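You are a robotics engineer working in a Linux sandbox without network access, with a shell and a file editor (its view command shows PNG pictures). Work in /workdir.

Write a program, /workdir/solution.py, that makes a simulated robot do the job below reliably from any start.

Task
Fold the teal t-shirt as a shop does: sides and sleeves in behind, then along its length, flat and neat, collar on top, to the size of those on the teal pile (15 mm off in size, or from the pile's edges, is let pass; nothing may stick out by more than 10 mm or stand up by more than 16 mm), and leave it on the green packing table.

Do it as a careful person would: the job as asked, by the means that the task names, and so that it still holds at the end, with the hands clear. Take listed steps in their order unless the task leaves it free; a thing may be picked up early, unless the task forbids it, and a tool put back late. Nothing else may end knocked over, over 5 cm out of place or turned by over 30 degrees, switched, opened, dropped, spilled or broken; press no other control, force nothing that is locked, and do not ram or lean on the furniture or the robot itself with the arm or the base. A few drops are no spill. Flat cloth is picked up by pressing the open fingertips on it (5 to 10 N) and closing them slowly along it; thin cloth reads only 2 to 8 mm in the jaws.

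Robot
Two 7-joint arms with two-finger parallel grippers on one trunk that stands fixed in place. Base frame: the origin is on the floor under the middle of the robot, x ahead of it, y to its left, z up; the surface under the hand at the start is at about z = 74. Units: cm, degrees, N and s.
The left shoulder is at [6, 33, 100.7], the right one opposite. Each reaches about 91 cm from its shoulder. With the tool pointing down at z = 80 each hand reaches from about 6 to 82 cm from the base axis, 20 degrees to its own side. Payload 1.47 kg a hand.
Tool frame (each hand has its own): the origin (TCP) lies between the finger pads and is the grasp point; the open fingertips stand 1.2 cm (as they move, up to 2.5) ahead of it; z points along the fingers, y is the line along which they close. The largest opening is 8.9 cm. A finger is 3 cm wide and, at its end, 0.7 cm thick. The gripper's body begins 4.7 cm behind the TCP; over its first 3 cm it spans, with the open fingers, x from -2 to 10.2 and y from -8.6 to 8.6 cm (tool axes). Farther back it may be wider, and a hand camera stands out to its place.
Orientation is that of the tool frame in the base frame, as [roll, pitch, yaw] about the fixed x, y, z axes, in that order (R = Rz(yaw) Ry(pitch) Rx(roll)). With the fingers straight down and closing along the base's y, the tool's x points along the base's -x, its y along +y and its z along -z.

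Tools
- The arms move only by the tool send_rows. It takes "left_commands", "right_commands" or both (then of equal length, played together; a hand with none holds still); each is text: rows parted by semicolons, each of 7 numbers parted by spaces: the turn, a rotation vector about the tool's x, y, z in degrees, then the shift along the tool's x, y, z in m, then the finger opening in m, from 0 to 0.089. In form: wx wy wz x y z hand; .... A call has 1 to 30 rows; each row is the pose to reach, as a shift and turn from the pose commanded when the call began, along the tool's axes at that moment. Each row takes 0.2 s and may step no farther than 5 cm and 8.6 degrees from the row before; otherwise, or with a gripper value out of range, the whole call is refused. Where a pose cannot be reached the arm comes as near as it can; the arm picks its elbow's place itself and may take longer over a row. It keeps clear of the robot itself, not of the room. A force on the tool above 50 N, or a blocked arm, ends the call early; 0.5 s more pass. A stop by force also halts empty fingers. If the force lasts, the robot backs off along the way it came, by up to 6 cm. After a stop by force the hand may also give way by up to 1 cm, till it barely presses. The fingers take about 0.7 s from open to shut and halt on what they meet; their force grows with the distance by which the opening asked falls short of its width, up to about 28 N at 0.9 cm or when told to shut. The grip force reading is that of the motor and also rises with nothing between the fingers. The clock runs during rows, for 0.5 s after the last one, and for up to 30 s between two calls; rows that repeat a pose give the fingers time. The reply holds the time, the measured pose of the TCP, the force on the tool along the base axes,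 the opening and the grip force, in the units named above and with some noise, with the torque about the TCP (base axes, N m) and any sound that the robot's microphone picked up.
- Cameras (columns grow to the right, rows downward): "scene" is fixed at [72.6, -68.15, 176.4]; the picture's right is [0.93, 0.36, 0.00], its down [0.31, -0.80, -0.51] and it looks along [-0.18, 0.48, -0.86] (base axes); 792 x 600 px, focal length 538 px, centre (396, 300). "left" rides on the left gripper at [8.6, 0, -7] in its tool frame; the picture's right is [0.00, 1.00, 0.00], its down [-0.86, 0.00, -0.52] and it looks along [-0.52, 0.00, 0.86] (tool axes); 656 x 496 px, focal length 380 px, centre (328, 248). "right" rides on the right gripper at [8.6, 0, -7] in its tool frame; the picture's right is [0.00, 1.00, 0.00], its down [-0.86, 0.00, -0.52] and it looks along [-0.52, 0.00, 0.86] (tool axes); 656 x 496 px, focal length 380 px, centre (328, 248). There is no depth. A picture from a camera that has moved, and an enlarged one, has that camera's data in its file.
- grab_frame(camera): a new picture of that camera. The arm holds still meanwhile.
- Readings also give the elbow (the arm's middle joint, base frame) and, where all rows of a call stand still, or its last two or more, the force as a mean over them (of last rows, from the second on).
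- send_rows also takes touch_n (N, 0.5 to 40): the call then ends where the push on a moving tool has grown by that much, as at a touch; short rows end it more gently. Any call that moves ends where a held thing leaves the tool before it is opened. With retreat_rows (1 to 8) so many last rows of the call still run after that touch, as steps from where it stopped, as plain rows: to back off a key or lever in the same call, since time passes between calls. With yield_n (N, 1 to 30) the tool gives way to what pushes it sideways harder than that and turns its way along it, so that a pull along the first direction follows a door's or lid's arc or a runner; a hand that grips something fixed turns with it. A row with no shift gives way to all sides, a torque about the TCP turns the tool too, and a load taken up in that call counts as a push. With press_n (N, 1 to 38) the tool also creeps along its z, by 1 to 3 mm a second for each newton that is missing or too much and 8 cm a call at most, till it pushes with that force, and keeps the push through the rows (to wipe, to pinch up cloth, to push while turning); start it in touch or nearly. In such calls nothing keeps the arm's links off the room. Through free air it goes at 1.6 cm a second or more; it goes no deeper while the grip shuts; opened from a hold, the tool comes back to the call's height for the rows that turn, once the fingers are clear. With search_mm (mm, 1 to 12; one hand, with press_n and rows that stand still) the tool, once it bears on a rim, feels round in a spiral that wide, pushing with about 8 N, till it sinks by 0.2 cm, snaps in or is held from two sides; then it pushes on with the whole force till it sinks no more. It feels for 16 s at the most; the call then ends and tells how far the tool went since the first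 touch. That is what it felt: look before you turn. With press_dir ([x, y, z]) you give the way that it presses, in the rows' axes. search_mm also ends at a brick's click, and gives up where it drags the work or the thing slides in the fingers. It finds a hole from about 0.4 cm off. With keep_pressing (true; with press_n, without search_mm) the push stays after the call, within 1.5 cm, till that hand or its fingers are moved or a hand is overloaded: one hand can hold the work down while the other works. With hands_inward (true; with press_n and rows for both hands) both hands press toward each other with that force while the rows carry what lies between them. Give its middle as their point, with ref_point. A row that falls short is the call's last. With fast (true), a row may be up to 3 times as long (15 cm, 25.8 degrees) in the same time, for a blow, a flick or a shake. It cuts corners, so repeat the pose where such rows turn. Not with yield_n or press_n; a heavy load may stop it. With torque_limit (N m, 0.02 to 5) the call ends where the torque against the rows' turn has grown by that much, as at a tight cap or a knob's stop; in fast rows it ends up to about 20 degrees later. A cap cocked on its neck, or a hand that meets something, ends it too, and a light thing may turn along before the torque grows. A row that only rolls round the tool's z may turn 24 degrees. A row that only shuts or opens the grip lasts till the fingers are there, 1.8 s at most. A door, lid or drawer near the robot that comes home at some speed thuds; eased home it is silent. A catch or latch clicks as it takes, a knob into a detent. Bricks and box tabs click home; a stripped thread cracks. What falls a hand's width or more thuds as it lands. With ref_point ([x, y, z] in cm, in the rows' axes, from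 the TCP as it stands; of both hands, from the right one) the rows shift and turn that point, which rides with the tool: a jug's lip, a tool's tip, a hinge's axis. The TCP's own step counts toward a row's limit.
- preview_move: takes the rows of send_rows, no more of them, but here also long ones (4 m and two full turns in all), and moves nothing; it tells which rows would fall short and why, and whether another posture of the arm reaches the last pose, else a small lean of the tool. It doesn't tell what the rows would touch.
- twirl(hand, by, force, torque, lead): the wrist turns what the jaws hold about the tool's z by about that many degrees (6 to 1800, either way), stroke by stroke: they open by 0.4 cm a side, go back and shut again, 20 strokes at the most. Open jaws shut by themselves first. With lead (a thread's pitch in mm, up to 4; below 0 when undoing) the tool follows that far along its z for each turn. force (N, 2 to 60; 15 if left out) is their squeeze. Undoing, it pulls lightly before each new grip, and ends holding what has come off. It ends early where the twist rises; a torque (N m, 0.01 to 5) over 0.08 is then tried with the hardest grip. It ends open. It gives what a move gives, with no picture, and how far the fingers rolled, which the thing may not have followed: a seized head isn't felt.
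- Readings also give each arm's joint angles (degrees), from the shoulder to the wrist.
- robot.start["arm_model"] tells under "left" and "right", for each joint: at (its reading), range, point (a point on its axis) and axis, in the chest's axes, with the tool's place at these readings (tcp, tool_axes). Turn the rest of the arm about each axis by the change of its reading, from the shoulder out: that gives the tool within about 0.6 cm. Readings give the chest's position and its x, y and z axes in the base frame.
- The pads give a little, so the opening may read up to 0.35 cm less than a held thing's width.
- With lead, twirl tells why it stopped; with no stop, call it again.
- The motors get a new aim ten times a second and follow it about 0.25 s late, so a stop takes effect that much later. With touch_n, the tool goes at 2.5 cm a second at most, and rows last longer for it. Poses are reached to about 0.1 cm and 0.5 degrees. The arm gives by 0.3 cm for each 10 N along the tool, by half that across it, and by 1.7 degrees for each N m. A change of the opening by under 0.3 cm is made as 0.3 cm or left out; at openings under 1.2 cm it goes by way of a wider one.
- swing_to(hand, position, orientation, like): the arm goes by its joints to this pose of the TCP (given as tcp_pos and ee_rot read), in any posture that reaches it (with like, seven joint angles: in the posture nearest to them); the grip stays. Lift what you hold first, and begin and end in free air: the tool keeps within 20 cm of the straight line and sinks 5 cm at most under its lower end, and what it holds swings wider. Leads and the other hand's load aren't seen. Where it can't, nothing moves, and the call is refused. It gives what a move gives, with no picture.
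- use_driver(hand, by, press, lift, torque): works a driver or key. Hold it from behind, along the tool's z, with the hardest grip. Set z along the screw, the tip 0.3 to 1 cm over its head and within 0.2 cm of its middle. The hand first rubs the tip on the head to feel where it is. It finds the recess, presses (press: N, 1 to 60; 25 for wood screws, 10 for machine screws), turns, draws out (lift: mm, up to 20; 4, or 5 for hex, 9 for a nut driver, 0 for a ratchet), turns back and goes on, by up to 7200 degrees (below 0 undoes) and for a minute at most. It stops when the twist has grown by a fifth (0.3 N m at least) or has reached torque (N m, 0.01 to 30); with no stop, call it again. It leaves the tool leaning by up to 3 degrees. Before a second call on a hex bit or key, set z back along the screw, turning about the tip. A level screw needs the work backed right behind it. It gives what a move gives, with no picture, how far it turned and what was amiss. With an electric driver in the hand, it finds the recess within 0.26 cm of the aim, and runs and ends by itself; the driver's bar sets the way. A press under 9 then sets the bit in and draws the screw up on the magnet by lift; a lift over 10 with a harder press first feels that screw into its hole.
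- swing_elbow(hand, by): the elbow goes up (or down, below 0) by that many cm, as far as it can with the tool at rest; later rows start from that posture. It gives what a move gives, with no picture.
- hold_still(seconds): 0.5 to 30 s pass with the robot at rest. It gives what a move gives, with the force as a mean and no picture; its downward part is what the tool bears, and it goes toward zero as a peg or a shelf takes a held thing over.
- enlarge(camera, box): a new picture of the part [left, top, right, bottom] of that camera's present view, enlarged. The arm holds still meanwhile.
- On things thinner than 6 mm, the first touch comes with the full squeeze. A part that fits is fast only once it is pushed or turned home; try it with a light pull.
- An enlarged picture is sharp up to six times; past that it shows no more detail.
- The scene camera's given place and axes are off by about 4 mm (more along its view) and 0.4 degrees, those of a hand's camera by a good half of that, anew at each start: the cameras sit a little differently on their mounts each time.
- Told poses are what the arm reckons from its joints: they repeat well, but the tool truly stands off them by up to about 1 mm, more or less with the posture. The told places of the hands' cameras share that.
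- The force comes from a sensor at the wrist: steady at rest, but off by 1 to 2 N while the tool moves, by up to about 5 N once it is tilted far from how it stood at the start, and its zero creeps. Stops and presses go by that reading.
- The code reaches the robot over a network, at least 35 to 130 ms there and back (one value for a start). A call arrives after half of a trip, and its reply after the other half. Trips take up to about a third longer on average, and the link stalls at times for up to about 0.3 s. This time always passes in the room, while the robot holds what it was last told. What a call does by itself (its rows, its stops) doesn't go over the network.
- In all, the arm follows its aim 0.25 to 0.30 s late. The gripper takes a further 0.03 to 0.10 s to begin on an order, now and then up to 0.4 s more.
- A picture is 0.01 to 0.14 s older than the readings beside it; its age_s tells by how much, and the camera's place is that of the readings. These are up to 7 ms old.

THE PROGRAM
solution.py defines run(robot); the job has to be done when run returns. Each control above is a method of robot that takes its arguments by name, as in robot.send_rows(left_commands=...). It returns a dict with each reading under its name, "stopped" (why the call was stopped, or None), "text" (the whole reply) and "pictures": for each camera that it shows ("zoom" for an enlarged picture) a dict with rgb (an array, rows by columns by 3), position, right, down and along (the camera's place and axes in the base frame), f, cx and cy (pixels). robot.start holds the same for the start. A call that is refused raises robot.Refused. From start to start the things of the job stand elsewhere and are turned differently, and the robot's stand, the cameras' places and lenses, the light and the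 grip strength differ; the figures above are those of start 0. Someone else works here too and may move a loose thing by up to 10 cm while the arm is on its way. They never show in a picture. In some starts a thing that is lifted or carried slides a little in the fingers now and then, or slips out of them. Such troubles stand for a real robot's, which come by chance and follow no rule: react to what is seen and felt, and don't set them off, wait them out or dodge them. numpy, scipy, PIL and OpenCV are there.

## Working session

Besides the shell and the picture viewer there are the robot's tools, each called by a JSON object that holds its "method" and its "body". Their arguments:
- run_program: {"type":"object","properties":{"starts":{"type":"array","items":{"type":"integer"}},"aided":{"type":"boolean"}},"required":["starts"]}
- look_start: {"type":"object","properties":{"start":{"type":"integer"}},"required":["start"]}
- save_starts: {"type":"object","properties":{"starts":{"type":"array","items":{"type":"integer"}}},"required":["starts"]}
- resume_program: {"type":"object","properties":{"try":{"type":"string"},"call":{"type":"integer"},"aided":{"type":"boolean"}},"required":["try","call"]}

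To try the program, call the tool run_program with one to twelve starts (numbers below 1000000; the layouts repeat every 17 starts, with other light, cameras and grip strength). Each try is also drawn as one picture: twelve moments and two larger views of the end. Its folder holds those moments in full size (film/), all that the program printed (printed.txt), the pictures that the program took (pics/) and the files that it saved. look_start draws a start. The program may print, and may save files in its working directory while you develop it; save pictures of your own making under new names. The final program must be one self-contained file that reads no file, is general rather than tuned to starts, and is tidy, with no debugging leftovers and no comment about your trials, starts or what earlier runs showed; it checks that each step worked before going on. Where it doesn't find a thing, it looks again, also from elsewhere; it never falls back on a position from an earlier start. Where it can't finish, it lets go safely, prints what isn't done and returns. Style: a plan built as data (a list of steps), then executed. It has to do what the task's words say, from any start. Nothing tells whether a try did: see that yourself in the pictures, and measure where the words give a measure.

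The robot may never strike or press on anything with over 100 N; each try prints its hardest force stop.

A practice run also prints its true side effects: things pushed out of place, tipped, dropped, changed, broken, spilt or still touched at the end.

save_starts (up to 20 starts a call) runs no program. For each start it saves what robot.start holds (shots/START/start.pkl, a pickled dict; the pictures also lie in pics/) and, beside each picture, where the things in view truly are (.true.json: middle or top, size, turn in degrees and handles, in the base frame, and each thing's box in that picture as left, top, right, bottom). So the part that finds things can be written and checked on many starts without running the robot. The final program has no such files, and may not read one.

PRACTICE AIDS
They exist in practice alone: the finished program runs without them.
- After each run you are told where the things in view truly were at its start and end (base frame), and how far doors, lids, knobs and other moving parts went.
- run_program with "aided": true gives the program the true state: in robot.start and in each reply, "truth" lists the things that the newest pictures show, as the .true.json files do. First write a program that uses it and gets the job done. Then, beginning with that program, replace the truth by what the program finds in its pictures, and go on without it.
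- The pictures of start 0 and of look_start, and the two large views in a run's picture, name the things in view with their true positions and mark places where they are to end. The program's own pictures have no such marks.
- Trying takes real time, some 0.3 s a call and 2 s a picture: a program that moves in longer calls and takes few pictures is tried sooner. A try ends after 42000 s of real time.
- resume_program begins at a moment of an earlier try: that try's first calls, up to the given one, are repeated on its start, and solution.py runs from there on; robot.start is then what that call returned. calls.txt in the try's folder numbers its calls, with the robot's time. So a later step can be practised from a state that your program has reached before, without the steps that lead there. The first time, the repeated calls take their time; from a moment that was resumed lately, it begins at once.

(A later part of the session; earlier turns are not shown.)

View /workdir/pics/m0.png

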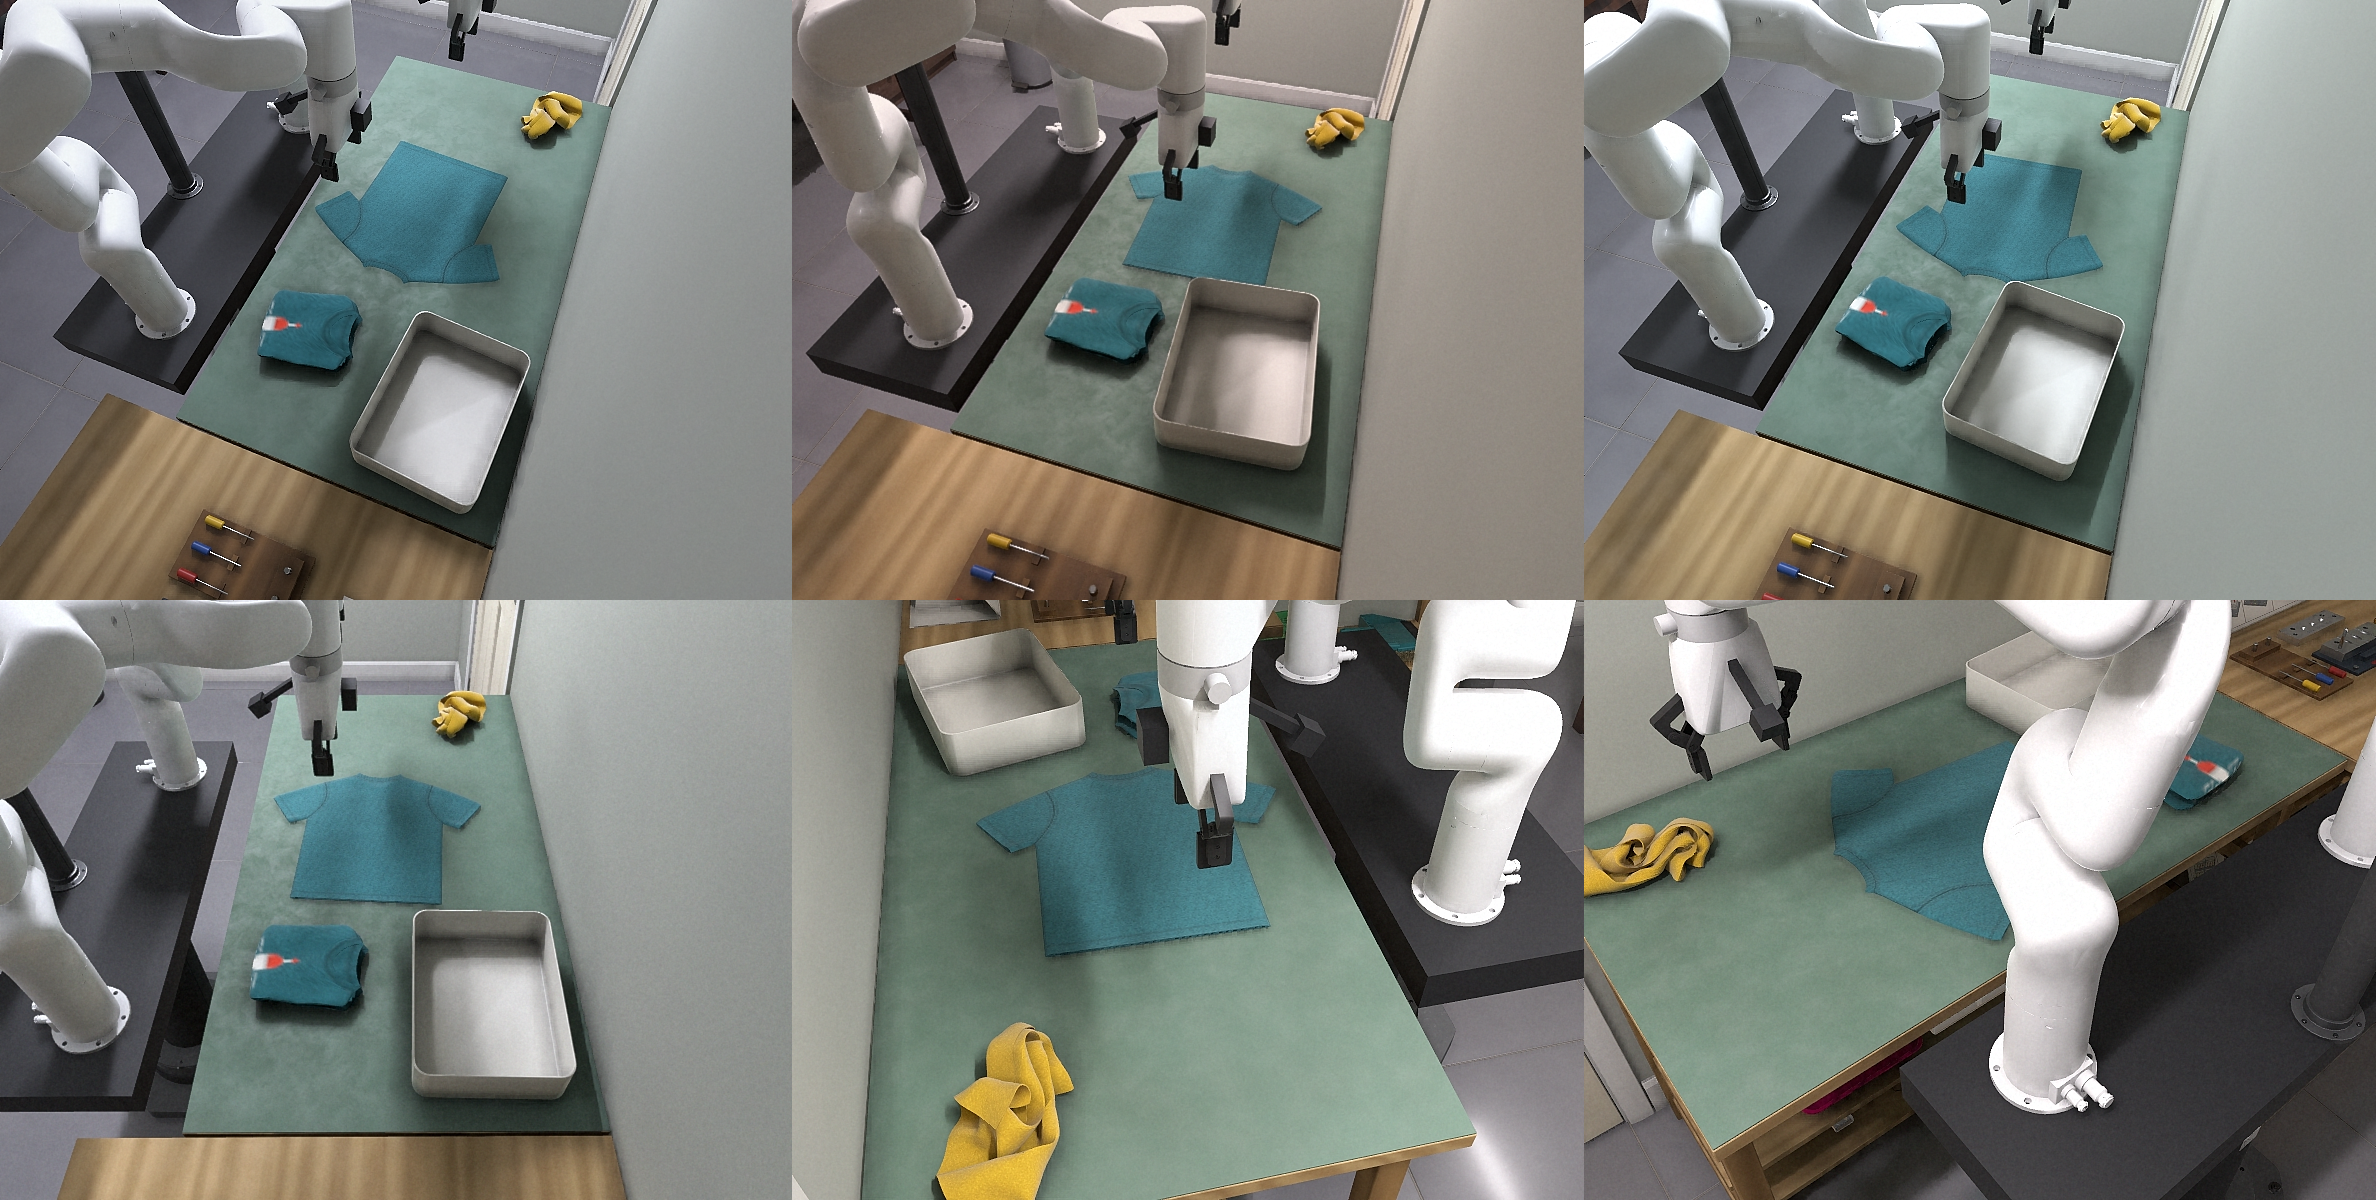

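View /workdir/pics/m1.png

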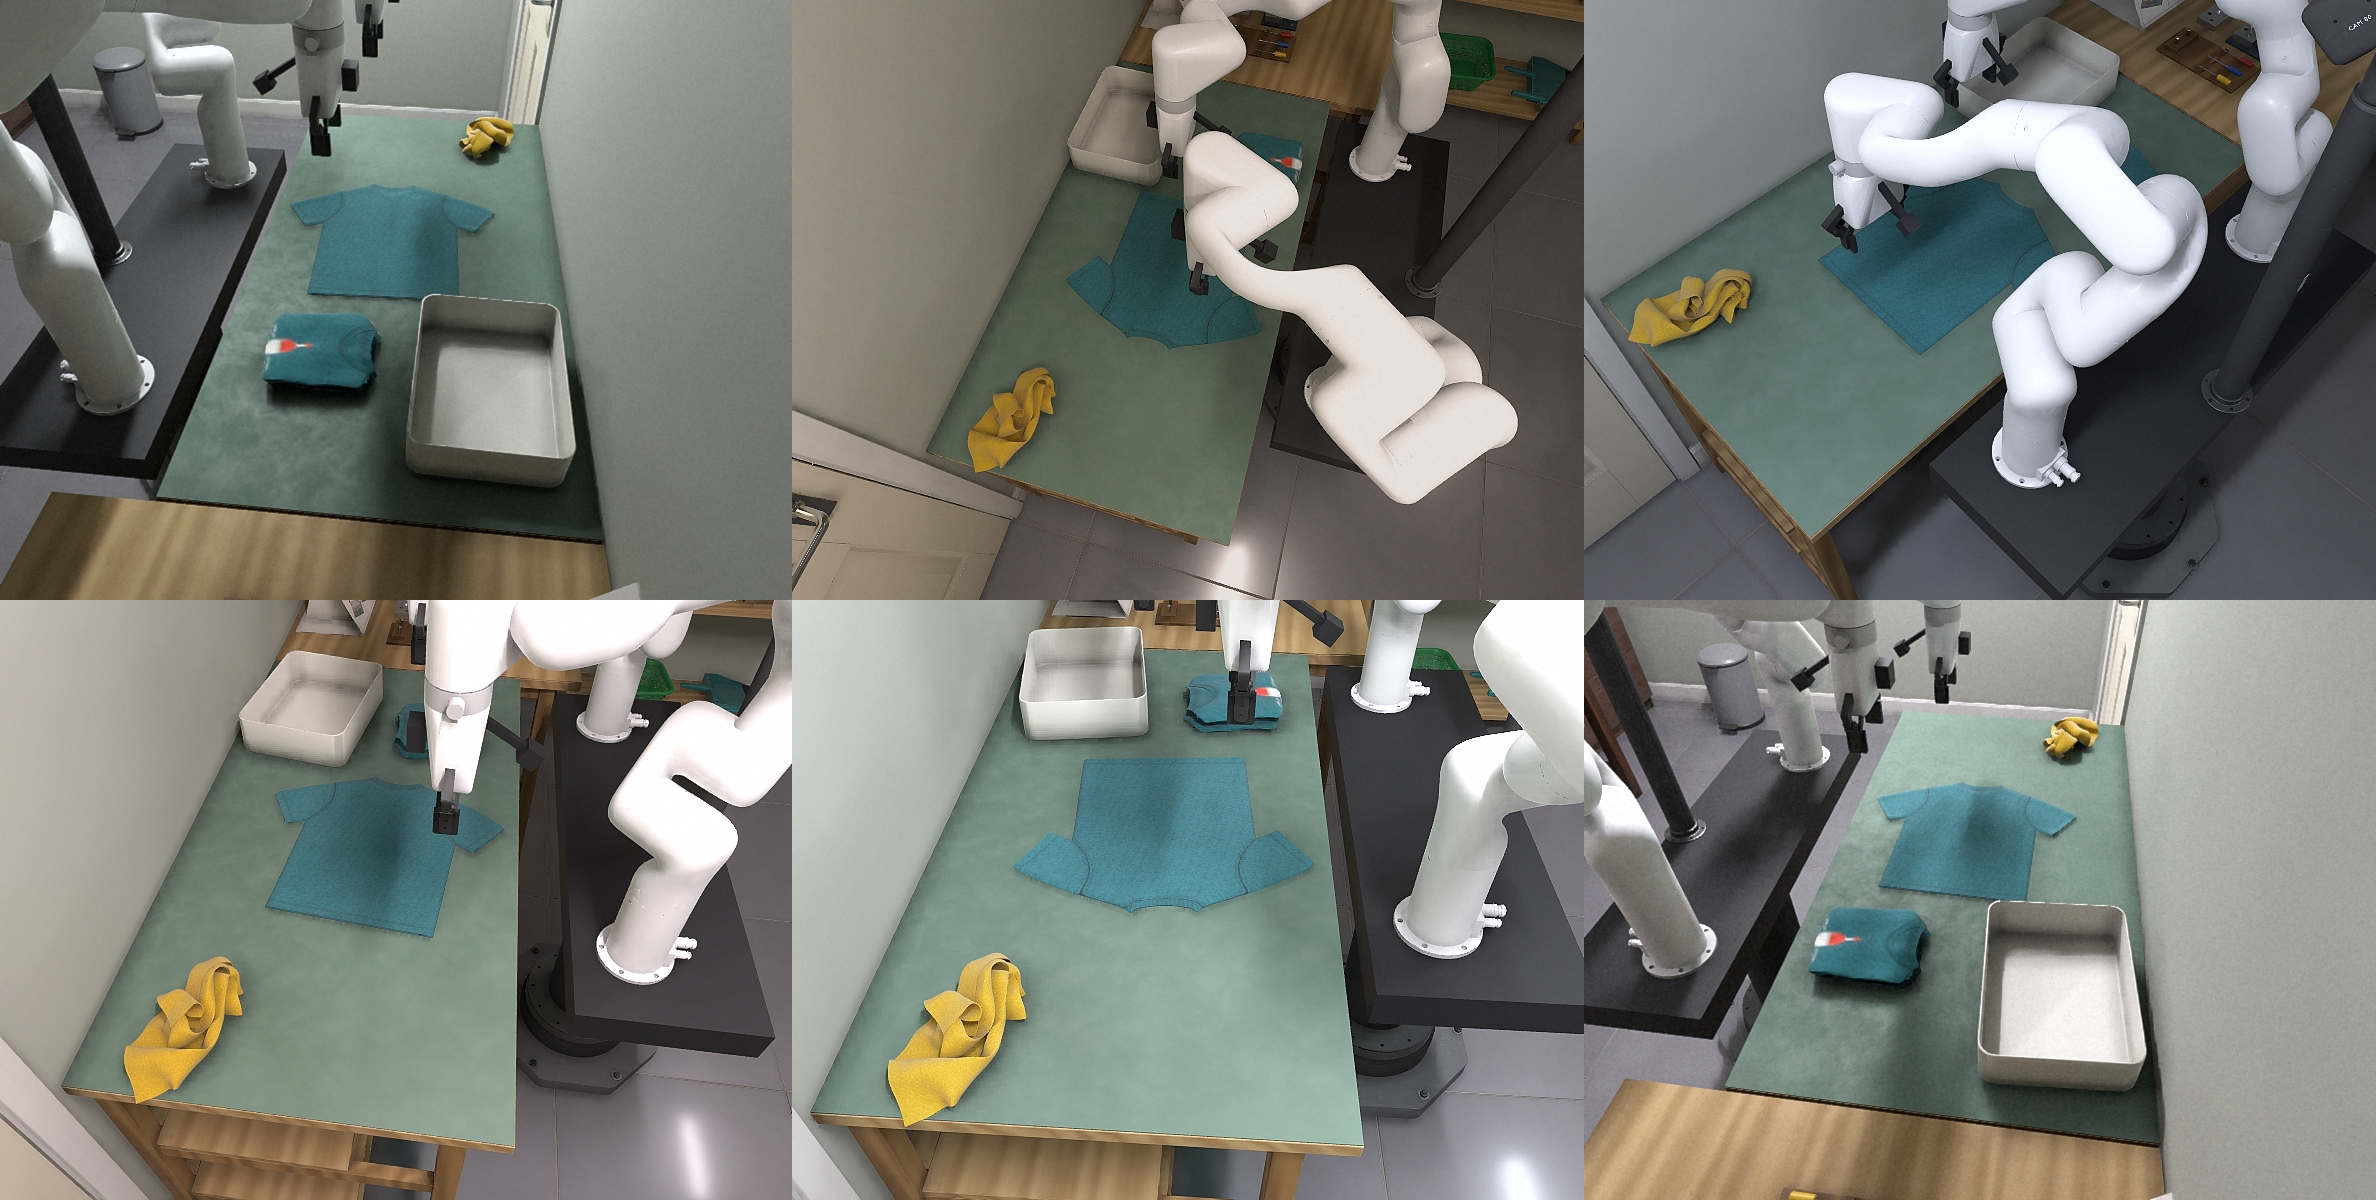

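View /workdir/pics/m2.png

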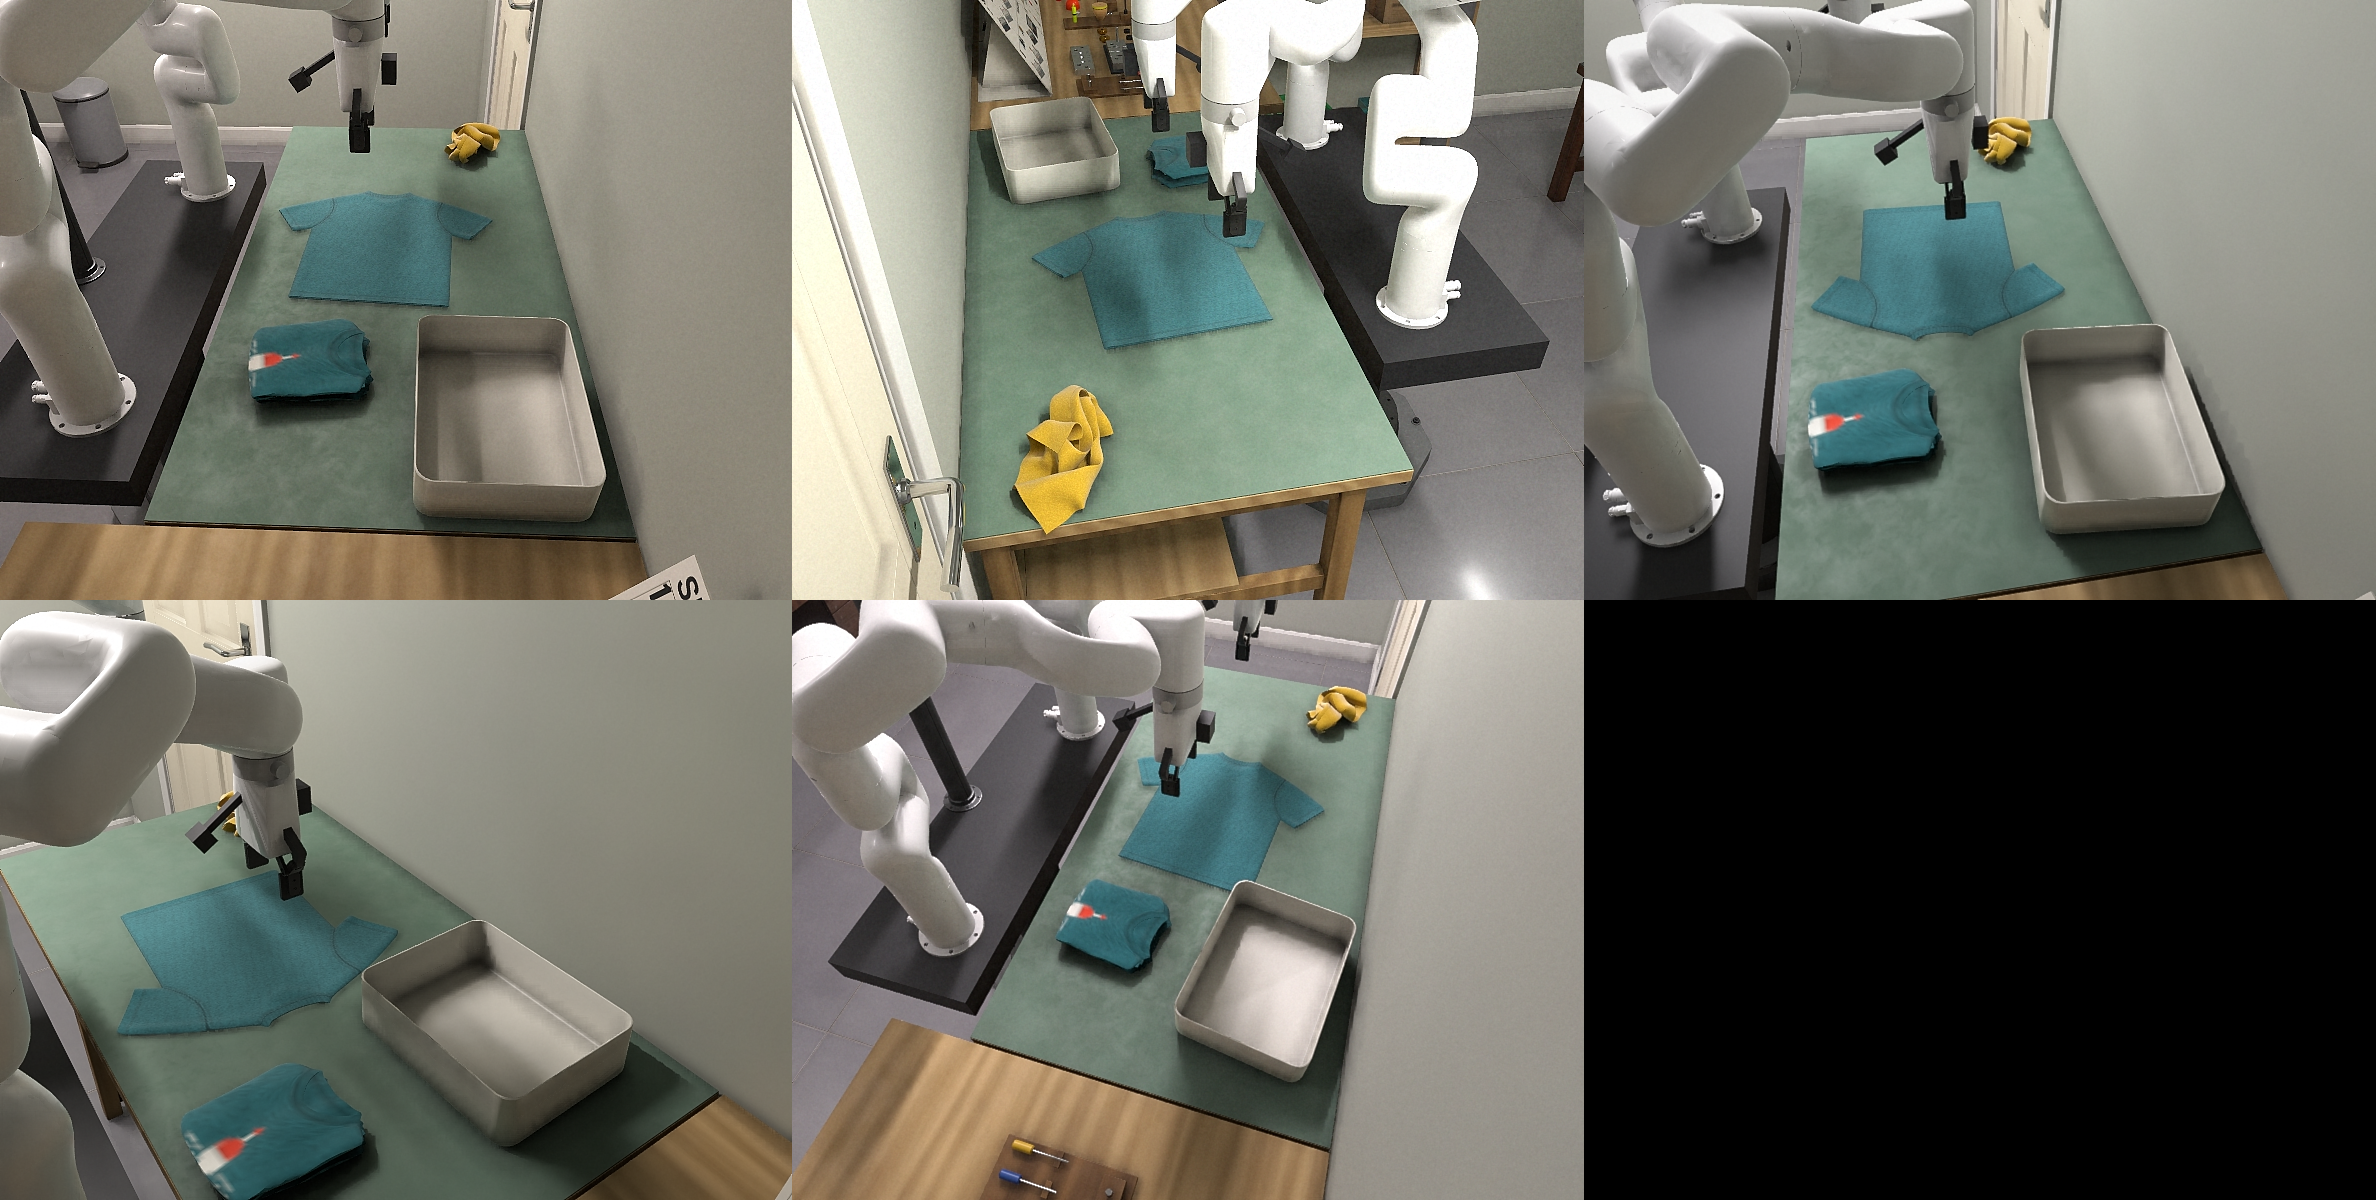

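```bash
mkdir -p /workdir/dev; cd /workdir; cat > dev/util.py <<'E'
import pickle, json, numpy as np, cv2
from PIL import Image
def load(i): return pickle.load(open(f'/workdir/shots/{i}/start.pkl','rb'))
def loadpic(path):
    p=json.load(open(path.replace('.png','.json')))
    p={k:(np.array(v) if isinstance(v,list) else v) for k,v in p.items()}
    p['rgb']=np.array(Image.open(path).convert('RGB'))
    return p
def proj(p,P):
    d=np.asarray(P,float)-p['position']
    z=d@p['along']
    return np.stack([p['cx']+p['f']*(d@p['right'])/z,p['cy']+p['f']*(d@p['down'])/z],-1)
def rect(p,z=74.3,x0=18,x1=84,y0=-40,y1=45,s=10):
    # picture: up = +x, left = +y
    xs=x1-(np.arange(int((x1-x0)*s))+.5)/s; ys=y1-(np.arange(int((y1-y0)*s))+.5)/s
    X,Y=np.meshgrid(xs,ys,indexing='ij')
    uv=proj(p,np.stack([X,Y,np.full_like(X,z)],-1)).astype(np.float32)-.5
    return cv2.remap(p['rgb'],uv[...,0],uv[...,1],cv2.INTER_CUBIC)
def grid(im,x0=18,x1=84,y0=-40,y1=45,s=10,step=5):
    im=im.copy();o=im.copy()
    for x in np.arange(np.ceil(x0/step)*step,x1,step):
        r=int(round((x1-x)*s)); cv2.line(o,(0,r),(im.shape[1],r),(255,255,255),1); cv2.putText(im,f'{x:g}',(2,r-2),0,.4,(255,255,0),1); cv2.putText(o,f'{x:g}',(2,r-2),0,.4,(255,255,0),1)
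    for y in np.arange(np.ceil(y0/step)*step,y1,step):
        c=int(round((y1-y)*s)); cv2.line(o,(c,0),(c,im.shape[0]),(255,255,255),1); cv2.putText(im,f'{y:g}',(c+2,12),0,.4,(255,255,0),1); cv2.putText(o,f'{y:g}',(c+2,12),0,.4,(255,255,0),1)
    return cv2.addWeighted(im,.75,o,.25,0)
E
python3 -c "
import sys; sys.path.insert(0,'dev')
from util import *
s=load(10)
k=dict(x0=18,x1=78,y0=-40,y1=40,s=14)
a=grid(rect(s['pictures']['scene'],**k),**k)
b=cv2.resize(s['pictures']['left']['rgb'],None,fx=840/496,fy=840/496)
Image.fromarray(np.hstack([a,b])).save('pics/r.png')
for i in range(17):
    s=load(i); print(i,s['left_tcp_pos'],s['left_ee_rot'],s['right_tcp_pos'],s['right_ee_rot'],s['pictures']['scene']['position'],s['pictures']['left']['f'],s['chest position'], s['left_joint angles'], s['right_joint angles'])
"
```

```text
0 [47.84, 36.03, 105.1] [180.0, 0.1, 180.0] [38.63, -6.4, 107.76] [180.0, 0.0, -180.0] [ 72.6  -68.15 176.4 ] 380.0 [-0.01, 0.0, 100.7] [-52.6, -16.4, 42.4, 115.3, 11.3, 77.2, 166.1] [37.5, -11.2, 1.5, 110.7, 0.3, 80.5, -141.0]
1 [42.07, 41.42, 104.04] [180.0, -0.1, 180.0] [46.02, -5.02, 97.3] [-180.0, 0.0, -180.0] [ 71.53 -84.72 158.29] 380.0 [0.01, 0.01, 100.72] [-31.4, -21.9, 15.3, 125.7, 5.8, 75.7, 161.4] [24.7, 3.4, 10.5, 112.0, -0.7, 64.7, -144.5]
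2 [45.19, 46.75, 99.33] [180.0, 0.0, -179.8] [45.62, -8.0, 102.98] [-180.0, 0.0, 180.0] [ 70.62 -76.86 168.33] 380.0 [-0.0, 0.02, 100.71] [-25.8, -11.3, 6.1, 124.6, 1.3, 66.7, 159.7] [28.1, -2.0, 4.0, 108.8, 0.1, 73.2, -147.8]
3 [45.2, 40.83, 106.26] [-179.9, -0.1, 179.9] [46.22, -2.16, 106.51] [-180.0, 0.0, -179.9] [ 56.84 -82.77 164.96] 380.0 [-0.01, -0.0, 100.7] [-70.4, -25.1, 48.0, 116.3, 18.6, 81.7, 151.8] [28.7, 5.5, 9.3, 94.3, -0.9, 80.2, -141.9]
4 [46.4, 47.56, 105.26] [180.0, 0.0, 180.0] [45.73, -6.76, 100.07] [-180.0, -0.1, -179.9] [ 60.91 106.63 152.89] 380.0 [-0.0, 0.01, 100.69] [-75.1, -15.7, 48.8, 113.1, 12.0, 77.6, 150.0] [27.9, 0.1, 5.5, 111.2, 0.0, 68.8, -146.6]
5 [46.39, 45.24, 101.75] [180.0, 0.0, -180.0] [45.68, -7.43, 103.69] [180.0, 0.0, 180.0] [-30.28  72.41 152.92] 380.0 [-0.0, -0.01, 100.71] [-68.4, -16.0, 46.2, 119.7, 12.2, 71.9, 152.9] [27.5, -1.4, 5.2, 106.9, 0.1, 74.5, -147.3]
6 [42.18, 33.79, 108.01] [180.0, 0.1, -179.9] [39.05, -2.84, 106.74] [180.0, 0.0, 180.0] [ 58.94 -89.49 155.04] 380.0 [0.0, 0.02, 100.7] [69.8, -42.1, -48.4, 118.6, -30.1, 92.0, -151.2] [36.5, -6.3, 5.5, 107.3, 0.6, 78.9, -138.2]
7 [36.34, 28.6, 108.02] [-180.0, 0.0, -180.0] [50.09, 0.25, 99.84] [-180.0, 0.0, -180.0] [ 26.64  73.51 186.66] 380.0 [0.0, 0.01, 100.7] [66.4, -46.9, -36.9, 126.9, -26.0, 93.2, -142.4] [20.3, 15.7, 19.4, 92.8, -5.4, 72.4, -139.3]
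8 [42.27, 32.56, 101.45] [179.8, -0.1, -179.9] [57.23, -3.41, 99.09] [-180.0, 0.0, 180.0] [-30.22  79.97 201.9 ] 380.0 [-0.01, 0.0, 100.71] [-57.9, -35.4, 46.8, 129.7, 25.4, 77.6, 157.3] [6.3, 26.3, 31.2, 81.9, -13.7, 75.6, -141.7]
9 [38.84, 36.62, 106.3] [180.0, -0.1, 180.0] [46.25, -2.41, 107.33] [-180.0, 0.0, 180.0] [ 37.66 101.46 160.47] 380.0 [0.01, 0.0, 100.69] [-42.2, -33.4, 26.7, 127.8, 14.5, 83.0, 158.8] [28.2, 5.4, 9.6, 93.2, -0.9, 81.5, -142.0]
10 [36.55, 28.51, 107.96] [179.9, 0.0, -179.9] [51.72, -9.19, 104.82] [180.0, 0.0, 180.0] [ 37.69 108.08 151.79] 380.0 [-0.02, 0.01, 100.71] [70.7, -48.6, -38.9, 126.3, -28.3, 94.6, -139.7] [5.0, 7.7, 24.4, 95.1, -3.3, 77.9, -150.1]
11 [45.0, 28.76, 97.89] [-179.9, 0.0, 180.0] [38.35, -8.03, 107.06] [-180.0, 0.0, 180.0] [ 68.62 -92.79 155.13] 380.0 [0.0, -0.0, 100.7] [-64.2, -34.3, 59.4, 129.1, 30.6, 72.6, 160.2] [43.9, -13.8, -5.5, 114.4, -1.3, 79.3, -141.1]
12 [46.74, 46.5, 107.71] [-180.0, 0.0, -180.0] [46.29, -1.0, 105.27] [-180.0, 0.1, 179.9] [ 55.54 -93.61 148.93] 380.0 [0.0, -0.0, 100.7] [-76.3, -16.2, 50.1, 109.0, 12.5, 81.8, 150.9] [25.6, 7.0, 13.9, 94.6, -1.8, 78.5, -140.2]
13 [42.87, 41.54, 104.34] [-180.0, 0.0, -180.0] [46.26, 0.27, 99.95] [180.0, 0.0, -180.0] [ 66.78 138.42 167.  ] 380.0 [-0.01, 0.0, 100.68] [-73.8, -32.4, 47.6, 122.9, 23.6, 81.0, 145.0] [29.6, 9.2, 10.8, 100.6, -1.8, 70.4, -139.2]
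14 [37.2, 27.53, 107.43] [-180.0, 0.0, -179.9] [49.66, -2.48, 101.41] [180.0, 0.1, 179.9] [ 41.27 -87.35 159.36] 380.0 [0.0, -0.01, 100.71] [74.1, -48.4, -40.8, 126.1, -29.3, 93.8, -137.8] [14.0, 11.6, 23.3, 96.0, -4.8, 73.4, -141.6]
15 [46.27, 44.27, 104.49] [-180.0, -0.2, 180.0] [46.12, -4.08, 97.29] [180.0, 0.0, -179.9] [  7.56 -86.06 149.88] 380.0 [-0.01, 0.01, 100.7] [-65.4, -16.9, 43.6, 116.2, 11.8, 76.6, 154.1] [20.6, 4.7, 15.7, 110.6, -1.4, 64.8, -143.2]
16 [46.23, 44.38, 97.35] [-180.0, 0.0, 180.0] [45.81, -6.55, 103.83] [180.0, 0.0, -180.0] [ 68.18 -75.29 170.74] 380.0 [0.01, 0.01, 100.69] [-85.4, -23.6, 62.3, 125.6, 22.6, 67.5, 145.7] [28.4, -0.3, 5.1, 105.5, 0.0, 74.7, -146.5]
```

View /workdir/pics/r.png

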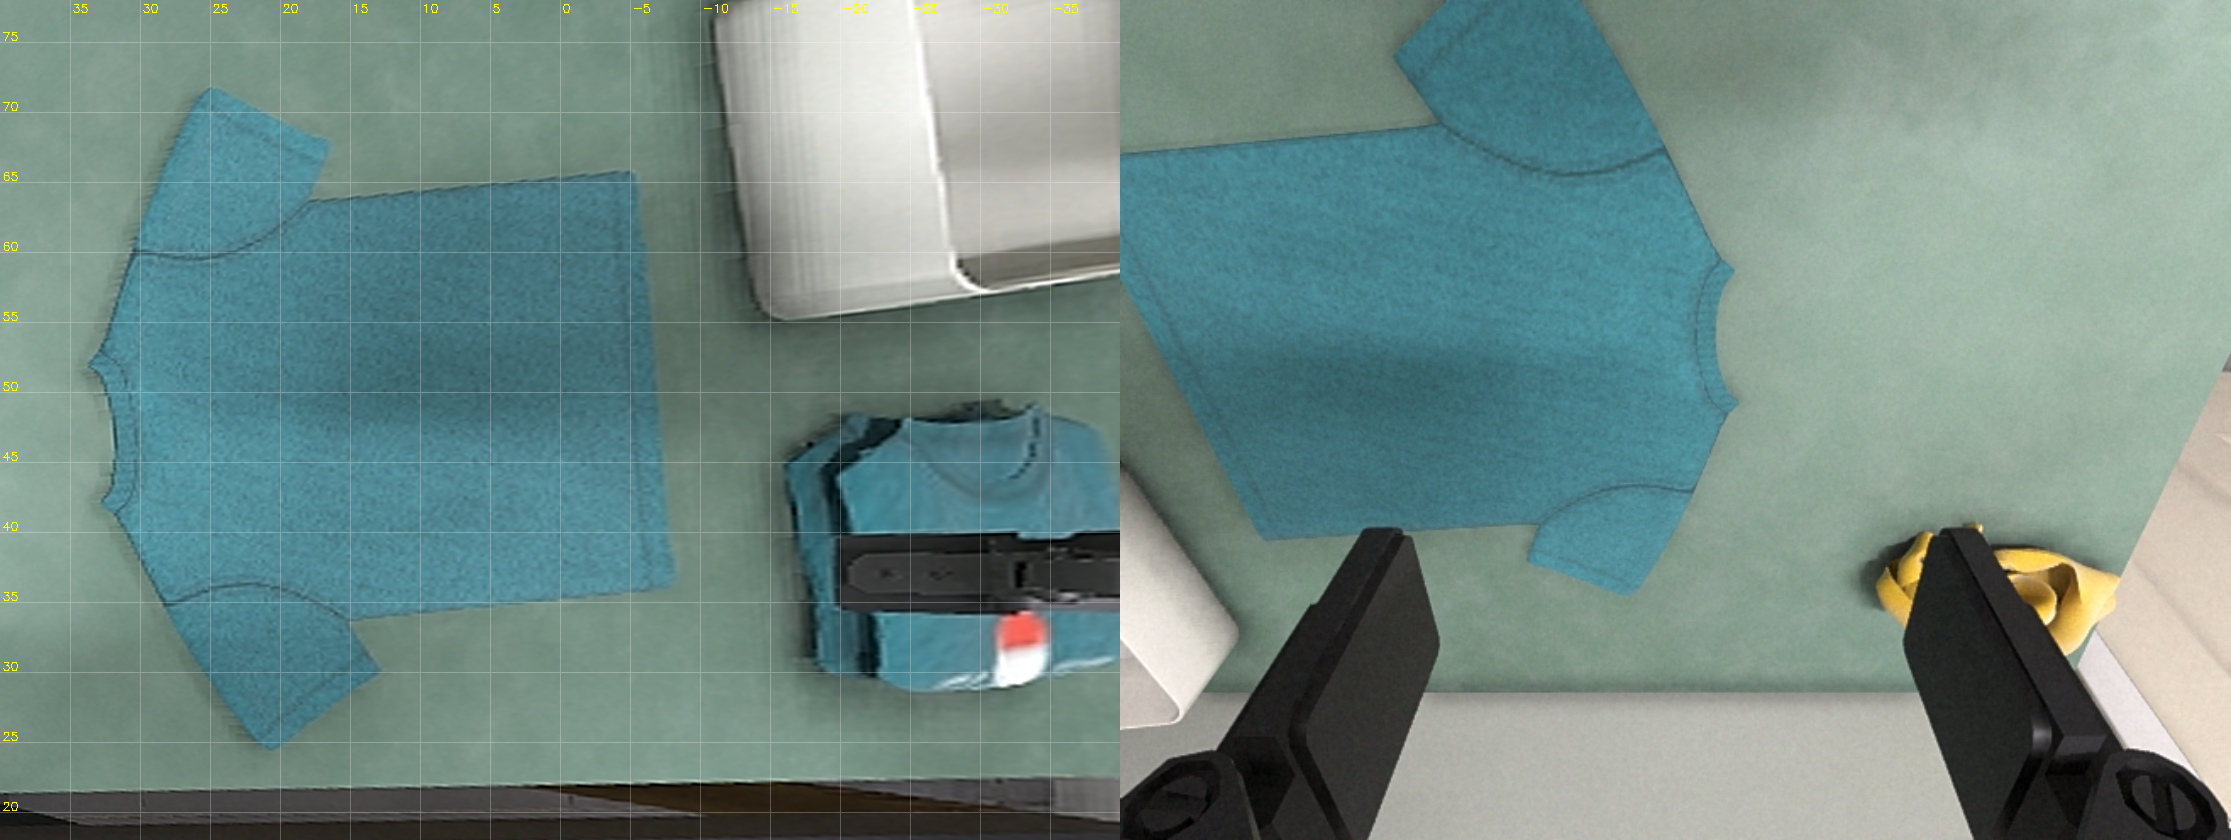

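```bash
cd /workdir; cat > dev/lib.py <<'E'
import time
import numpy as np, cv2
from scipy.spatial.transform import Rotation as Rot, Slerp
HANDS=('left','right')
def down(yaw, lean=(0,0)):
    """tool pointing down with its x at yaw; lean = (towards x, towards y) of the hand's top, degrees"""
    R=Rot.from_euler('xyz',[180,0,yaw],degrees=True)
    return Rot.from_rotvec(np.radians([-lean[1],lean[0],0]))*R
class Rig:
    def __init__(s,robot):
        s.r=robot; s.last=robot.start; s.open={h:min(8.9,s.last[h+'_finger_gap']) for h in HANDS}; s.t0=time.time()
    def pos(s,h): return np.array(s.last[h+'_tcp_pos'],float)
    def rot(s,h): return Rot.from_euler('xyz',s.last[h+'_ee_rot'],degrees=True)
    def log(s,tag):
        L=s.last
        print(f"[{tag}] t={L['clock']} real={time.time()-s.t0:.0f} stop={L['stopped']} pics={list(L.get('pictures',{}))}")
        for h in HANDS: print('    ',h,L[h+'_tcp_pos'],L[h+'_ee_rot'],'F',L[h+'_wrist_force'],'gap',L[h+'_finger_gap'],'gf',L[h+'_gripper_force'],'q',L[h+'_joint angles'])
    def rows(s,h,poses):
        p0,R0=s.pos(h),s.rot(h)
        return '; '.join(' '.join(f'{v:.5f}' for v in [*(R0.inv()*R).as_rotvec(degrees=True),*(R0.inv().apply(np.array(p)-p0)/100),o/100]) for p,R,o in poses)
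    def play(s,tracks,tag='',**kw):
        n=len(next(iter(tracks.values())))
        k=int(np.ceil(n/30)); m=int(np.ceil(n/k))
        for i in range(0,n,m):
            s.last=s.r.send_rows(**{h+'_commands':s.rows(h,t[i:i+m]) for h,t in tracks.items()},**kw)
            s.log(tag)
            if s.last['stopped']: break
        for h,t in tracks.items(): s.open[h]=t[-1][2]
        return s.last
    def go(s,*ways,step=4.0,turn=7.5,tag='',hold=0,**kw):
        hands=[h for h in HANDS if any(h in w for w in ways)]
        cur={h:(s.pos(h),s.rot(h),s.open[h]) for h in hands}
        tr={h:[] for h in hands}
        for w in ways:
            nxt={h:tuple(c if v is None else v for v,c in zip(w.get(h,(None,)*3),cur[h])) for h in hands}
            n=max(1,*[int(np.ceil(max(np.linalg.norm(np.array(nxt[h][0])-cur[h][0])/step,np.degrees((cur[h][1].inv()*nxt[h][1]).magnitude())/turn))) for h in hands],w.get('n',1))
            for h in hands:
                (p,R,o),(p1,R1,o1)=cur[h],nxt[h]; rv=(R.inv()*R1).as_rotvec()
                for t in np.arange(1,n+1)/n: tr[h].append((p+(np.array(p1)-p)*t,R*Rot.from_rotvec(rv*t),o+(o1-o)*t))
            cur={h:(np.array(v[0],float),v[1],v[2]) for h,v in nxt.items()}
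        for h in hands: tr[h]+= [tr[h][-1]]*hold
        return s.play(tr,tag,**kw)
    def swing(s,h,p,R,like=None):
        kw={} if like is None else {'like':list(like)}
        s.last=s.r.swing_to(hand=h,position=[float(v) for v in p],orientation=[float(v) for v in R.as_euler('xyz',degrees=True)],**kw); s.log('swing')
    def pic(s,cam):
        t=time.time(); r=s.r.grab_frame(camera=cam); print('   pic',cam,f'{time.time()-t:.1f}s'); 
        for x in r.get('truth',[]) or []:
            if isinstance(x,dict) and x.get('name')=='teal t-shirt': print('   truth',x)
        return r['pictures'][cam]
    def zoom(s,P,half=12):
        p=s.r.start['pictures']['scene']; d=np.array(P)-p['position']; z=d@p['along']
        u,v=p['cx']+p['f']*(d@p['right'])/z,p['cy']+p['f']*(d@p['down'])/z; w=half*p['f']/z
        return s.r.enlarge(camera='scene',box=[int(max(0,u-w)),int(max(0,v-.75*w)),int(min(792,u+w)),int(min(600,v+.75*w))])['pictures']['zoom']
E
cat > dev/e1.py <<'E'
def run(robot):
    g=Rig(robot)
    T=robot.start['truth']; print(T if not isinstance(T,list) else T[:2])
    hem=np.array([49.4,32.95]); v=np.array([46.1,-5.4])-hem; v/=np.linalg.norm(v); u=np.array([-v[1],v[0]])
    if u[0]<0:u=-u
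    ang=np.degrees(np.arctan2(u[1],u[0]))
    W=lambda a,b,z:np.array([*(hem+a*u+b*v),z])
    RL=down(90+ang); RR=down(-90+ang)
    g.swing('left',W(-13,2,90),RL,like=[0,0,0,110,0,70,90])
    g.swing('right',W(-19,29,90),RR,like=[40,0,0,110,0,70,130])
    g.go({'left':(W(-13,2,78.5),RL,3.),'right':(W(-19,29,78.5),RR,3.)},tag='above')
    g.pic('left'); g.pic('right')
    for h in HANDS:
        g.go({h:(g.pos(h)-[0,0,4],None,None)},step=.3,touch_n=3,tag='touch'); print(g.last['text'])
    g.go({'left':(None,None,0.),'right':(None,None,0.),'n':10},hold=2,press_n=7,tag='pinch'); print(g.last['text'])
    g.pic('left'); g.pic('right'); g.zoom(W(-13,15,75),25)
    z={h:g.pos(h)[2] for h in HANDS}
    def arc(a):
        a=np.radians(a)
        return {'left':(W(-9-4*np.cos(a),2,z['left']+4.5*np.sin(a)+.8*a/np.pi),None,None),'right':(W(-9-10*np.cos(a),29,z['right']+9.5*np.sin(a)+.8*a/np.pi),None,None)}
    g.go(*[arc(a) for a in range(10,91,10)],tag='up')
    g.pic('left'); g.pic('right'); g.zoom(W(-9,15,78),25)
    g.go(*[arc(a) for a in range(100,181,10)],tag='over')
    g.pic('left'); g.pic('right'); g.zoom(W(-5,15,75),25)
    g.go({'left':(None,None,3.),'right':(None,None,3.),'n':3},{h:(g.pos(h)+[2,0,3],None,None) for h in HANDS},{h:(g.pos(h)+[2,0,15],None,None) for h in HANDS},tag='release')
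    g.pic('left'); g.pic('right'); g.zoom(W(-5,15,75),25)
E
cat dev/lib.py dev/e1.py > solution.py
```

```text
(no output)
```

{"method": "run_program", "body": {"starts": [0], "aided": true}}

```text
start 0: the program ran to its end; ended at 41 s after 23 calls; force stops 0; side effects: none; picture: runs/002_start0/film.png
truly, at the start (base frame, cm): green packing table top [52.5, 8.0, 74.0], turned 90.0 degrees; teal t-shirt middle [47.7, 12.5, 74.2], its own corners (two of the hem, then the upper outer ends) [[34.4, 34.2, 74.2], [64.4, 31.7, 74.3], [69.8, 0.5, 74.3], [23.9, 4.4, 74.3]], the middle of its top edge [46.1, -5.4, 74.2], 100% lying open; folded teal t-shirt middle [37.1, -25.9, 77.0], turned -77.0 degrees; folded teal t-shirt middle [37.5, -25.0, 75.0], turned -80.0 degrees; yellow polishing cloth middle [68.5, 55.1, 76.3], its own corners [[65.3, 56.3, 74.7], [66.2, 48.7, 74.1], [70.3, 59.1, 78.3], [73.0, 68.9, 73.7]], 22% lying open
truly, at the end (base frame, cm): green packing table top [52.5, 8.0, 74.0], turned 90.0 degrees; teal t-shirt middle [49.8, 12.6, 74.5], its own corners (two of the hem, then the upper outer ends) [[47.3, 32.9, 75.4], [63.0, 32.0, 74.2], [68.5, 0.8, 74.3], [44.7, 2.8, 74.9]], the middle of its top edge [44.9, -5.1, 74.2], 75% lying open; folded teal t-shirt middle [37.1, -25.9, 77.0], turned -77.0 degrees; folded teal t-shirt middle [37.5, -25.0, 75.0], turned -80.0 degrees; yellow polishing cloth middle [68.5, 55.1, 76.3], its own corners [[65.3, 56.3, 74.7], [66.2, 48.7, 74.1], [70.3, 59.1, 78.3], [73.0, 68.9, 73.7]], 22% lying open; white laundry tub middle [68.3, -32.9, 78.2], turned -95.0 degrees
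-3.0, 75.8], [68.5, 0.8, 74.3], [63.0, 32.0, 74.2], [39.3, 33.8, 78.5]], 'top_z': 84.6, 'own_corners': [[39.3, 33.8, 78.5], [63.0, 32.0, 74.2], [68.5, 0.8, 74.3], [35.7, 3.8, 81.7]], 'lies_open': 0.83, 'neck': [44.9, -5.1, 74.2]}
   pic right 6.2s
   truth {'name': 'teal t-shirt', 'centre': [47.9, 12.7, 75.6], 'corners': [[35.7, -3.0, 75.8], [68.5, 0.8, 74.3], [63.0, 32.0, 74.2], [39.3, 33.8, 78.5]], 'top_z': 84.6, 'own_corners': [[39.3, 33.8, 78.5], [63.0, 32.0, 74.2], [68.5, 0.8, 74.3], [35.7, 3.8, 81.7]], 'lies_open': 0.82, 'neck': [44.9, -5.1, 74.2]}
[over] t=33.8 real=273 stop=None pics=[]
     left [44.28, 31.37, 77.54] [179.8, 0.2, 84.9] F [-0.2, 0.4, 2.5] gap 0.36 gf 28.3 q [-33.6, 7.4, 34.7, 147.1, -8.9, 26.9, 93.8]
     right [47.99, 4.08, 77.59] [-179.7, 0.3, -94.7] F [-0.4, 0.5, 0.8] gap 0.39 gf 3.2 q [36.1, 31.8, 5.8, 107.1, -4.7, 40.9, 139.3]
   pic left 1.5s
   truth {'name': 'teal t-shirt', 'centre': [49.8, 12.6, 74.5], 'corners': [[39.7, -6.1, 74.2], [68.5, 0.8, 74.3], [63.0, 32.0, 74.2], [41.2, 33.6, 74.6]], 'top_z': 77.6, 'own_corners': [[43.5, 33.3, 74.9], [63.0, 32.0, 74.2], [68.5, 0.8, 74.3], [45.4, 3.0, 75.0]], 'lies_open': 0.75, 'neck': [44.9, -5.1, 74.2]}
   pic right 1.8s
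   truth {'name': 'teal t-shirt', 'centre': [49.8, 12.5, 74.5], 'corners': [[39.7, -6.1, 74.2], [68.5, 0.8, 74.3], [63.0, 32.0, 74.2], [41.2, 33.6, 74.7]], 'top_z': 77.4, 'own_corners': [[43.5, 33.3, 74.9], [63.0, 32.0, 74.2], [68.5, 0.8, 74.3], [45.4, 3.0, 75.0]], 'lies_open': 0.75, 'neck': [44.9, -5.1, 74.2]}
[release] t=40.9 real=335 stop=None pics=[]
     left [46.22, 31.23, 92.38] [179.8, 0.2, 85.0] F [0.0, 0.4, -0.4] gap 2.97 gf 0.0 q [-32.8, -12.0, 33.9, 135.0, 8.4, 55.1, 80.7]
     right [49.99, 3.99, 92.5] [-179.8, 0.2, -94.7] F [-0.3, 0.2, -0.8] gap 3.0 gf 0.1 q [35.0, 21.8, 5.9, 95.6, -2.5, 62.4, 136.4]
   pic left 0.5s
   truth {'name': 'teal t-shirt', 'centre': [49.8, 12.6, 74.5], 'corners': [[39.7, -6.1, 74.2], [68.5, 0.8, 74.3], [63.0, 32.0, 74.2], [41.0, 33.6, 74.3]], 'top_z': 76.8, 'own_corners': [[47.3, 32.9, 75.4], [63.0, 32.0, 74.2], [68.5, 0.8, 74.3], [44.7, 2.8, 74.9]], 'lies_open': 0.75, 'neck': [44.9, -5.1, 74.2]}
   pic right 0.4s
   truth {'name': 'teal t-shirt', 'centre': [49.8, 12.6, 74.5], 'corners': [[39.7, -6.1, 74.2], [68.5, 0.8, 74.3], [63.0, 32.0, 74.2], [41.0, 33.6, 74.3]], 'top_z': 76.8, 'own_corners': [[47.3, 32.9, 75.4], [63.0, 32.0, 74.2], [68.5, 0.8, 74.3], [44.7, 2.8, 74.9]], 'lies_open': 0.75, 'neck': [44.9, -5.1, 74.2]}
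```

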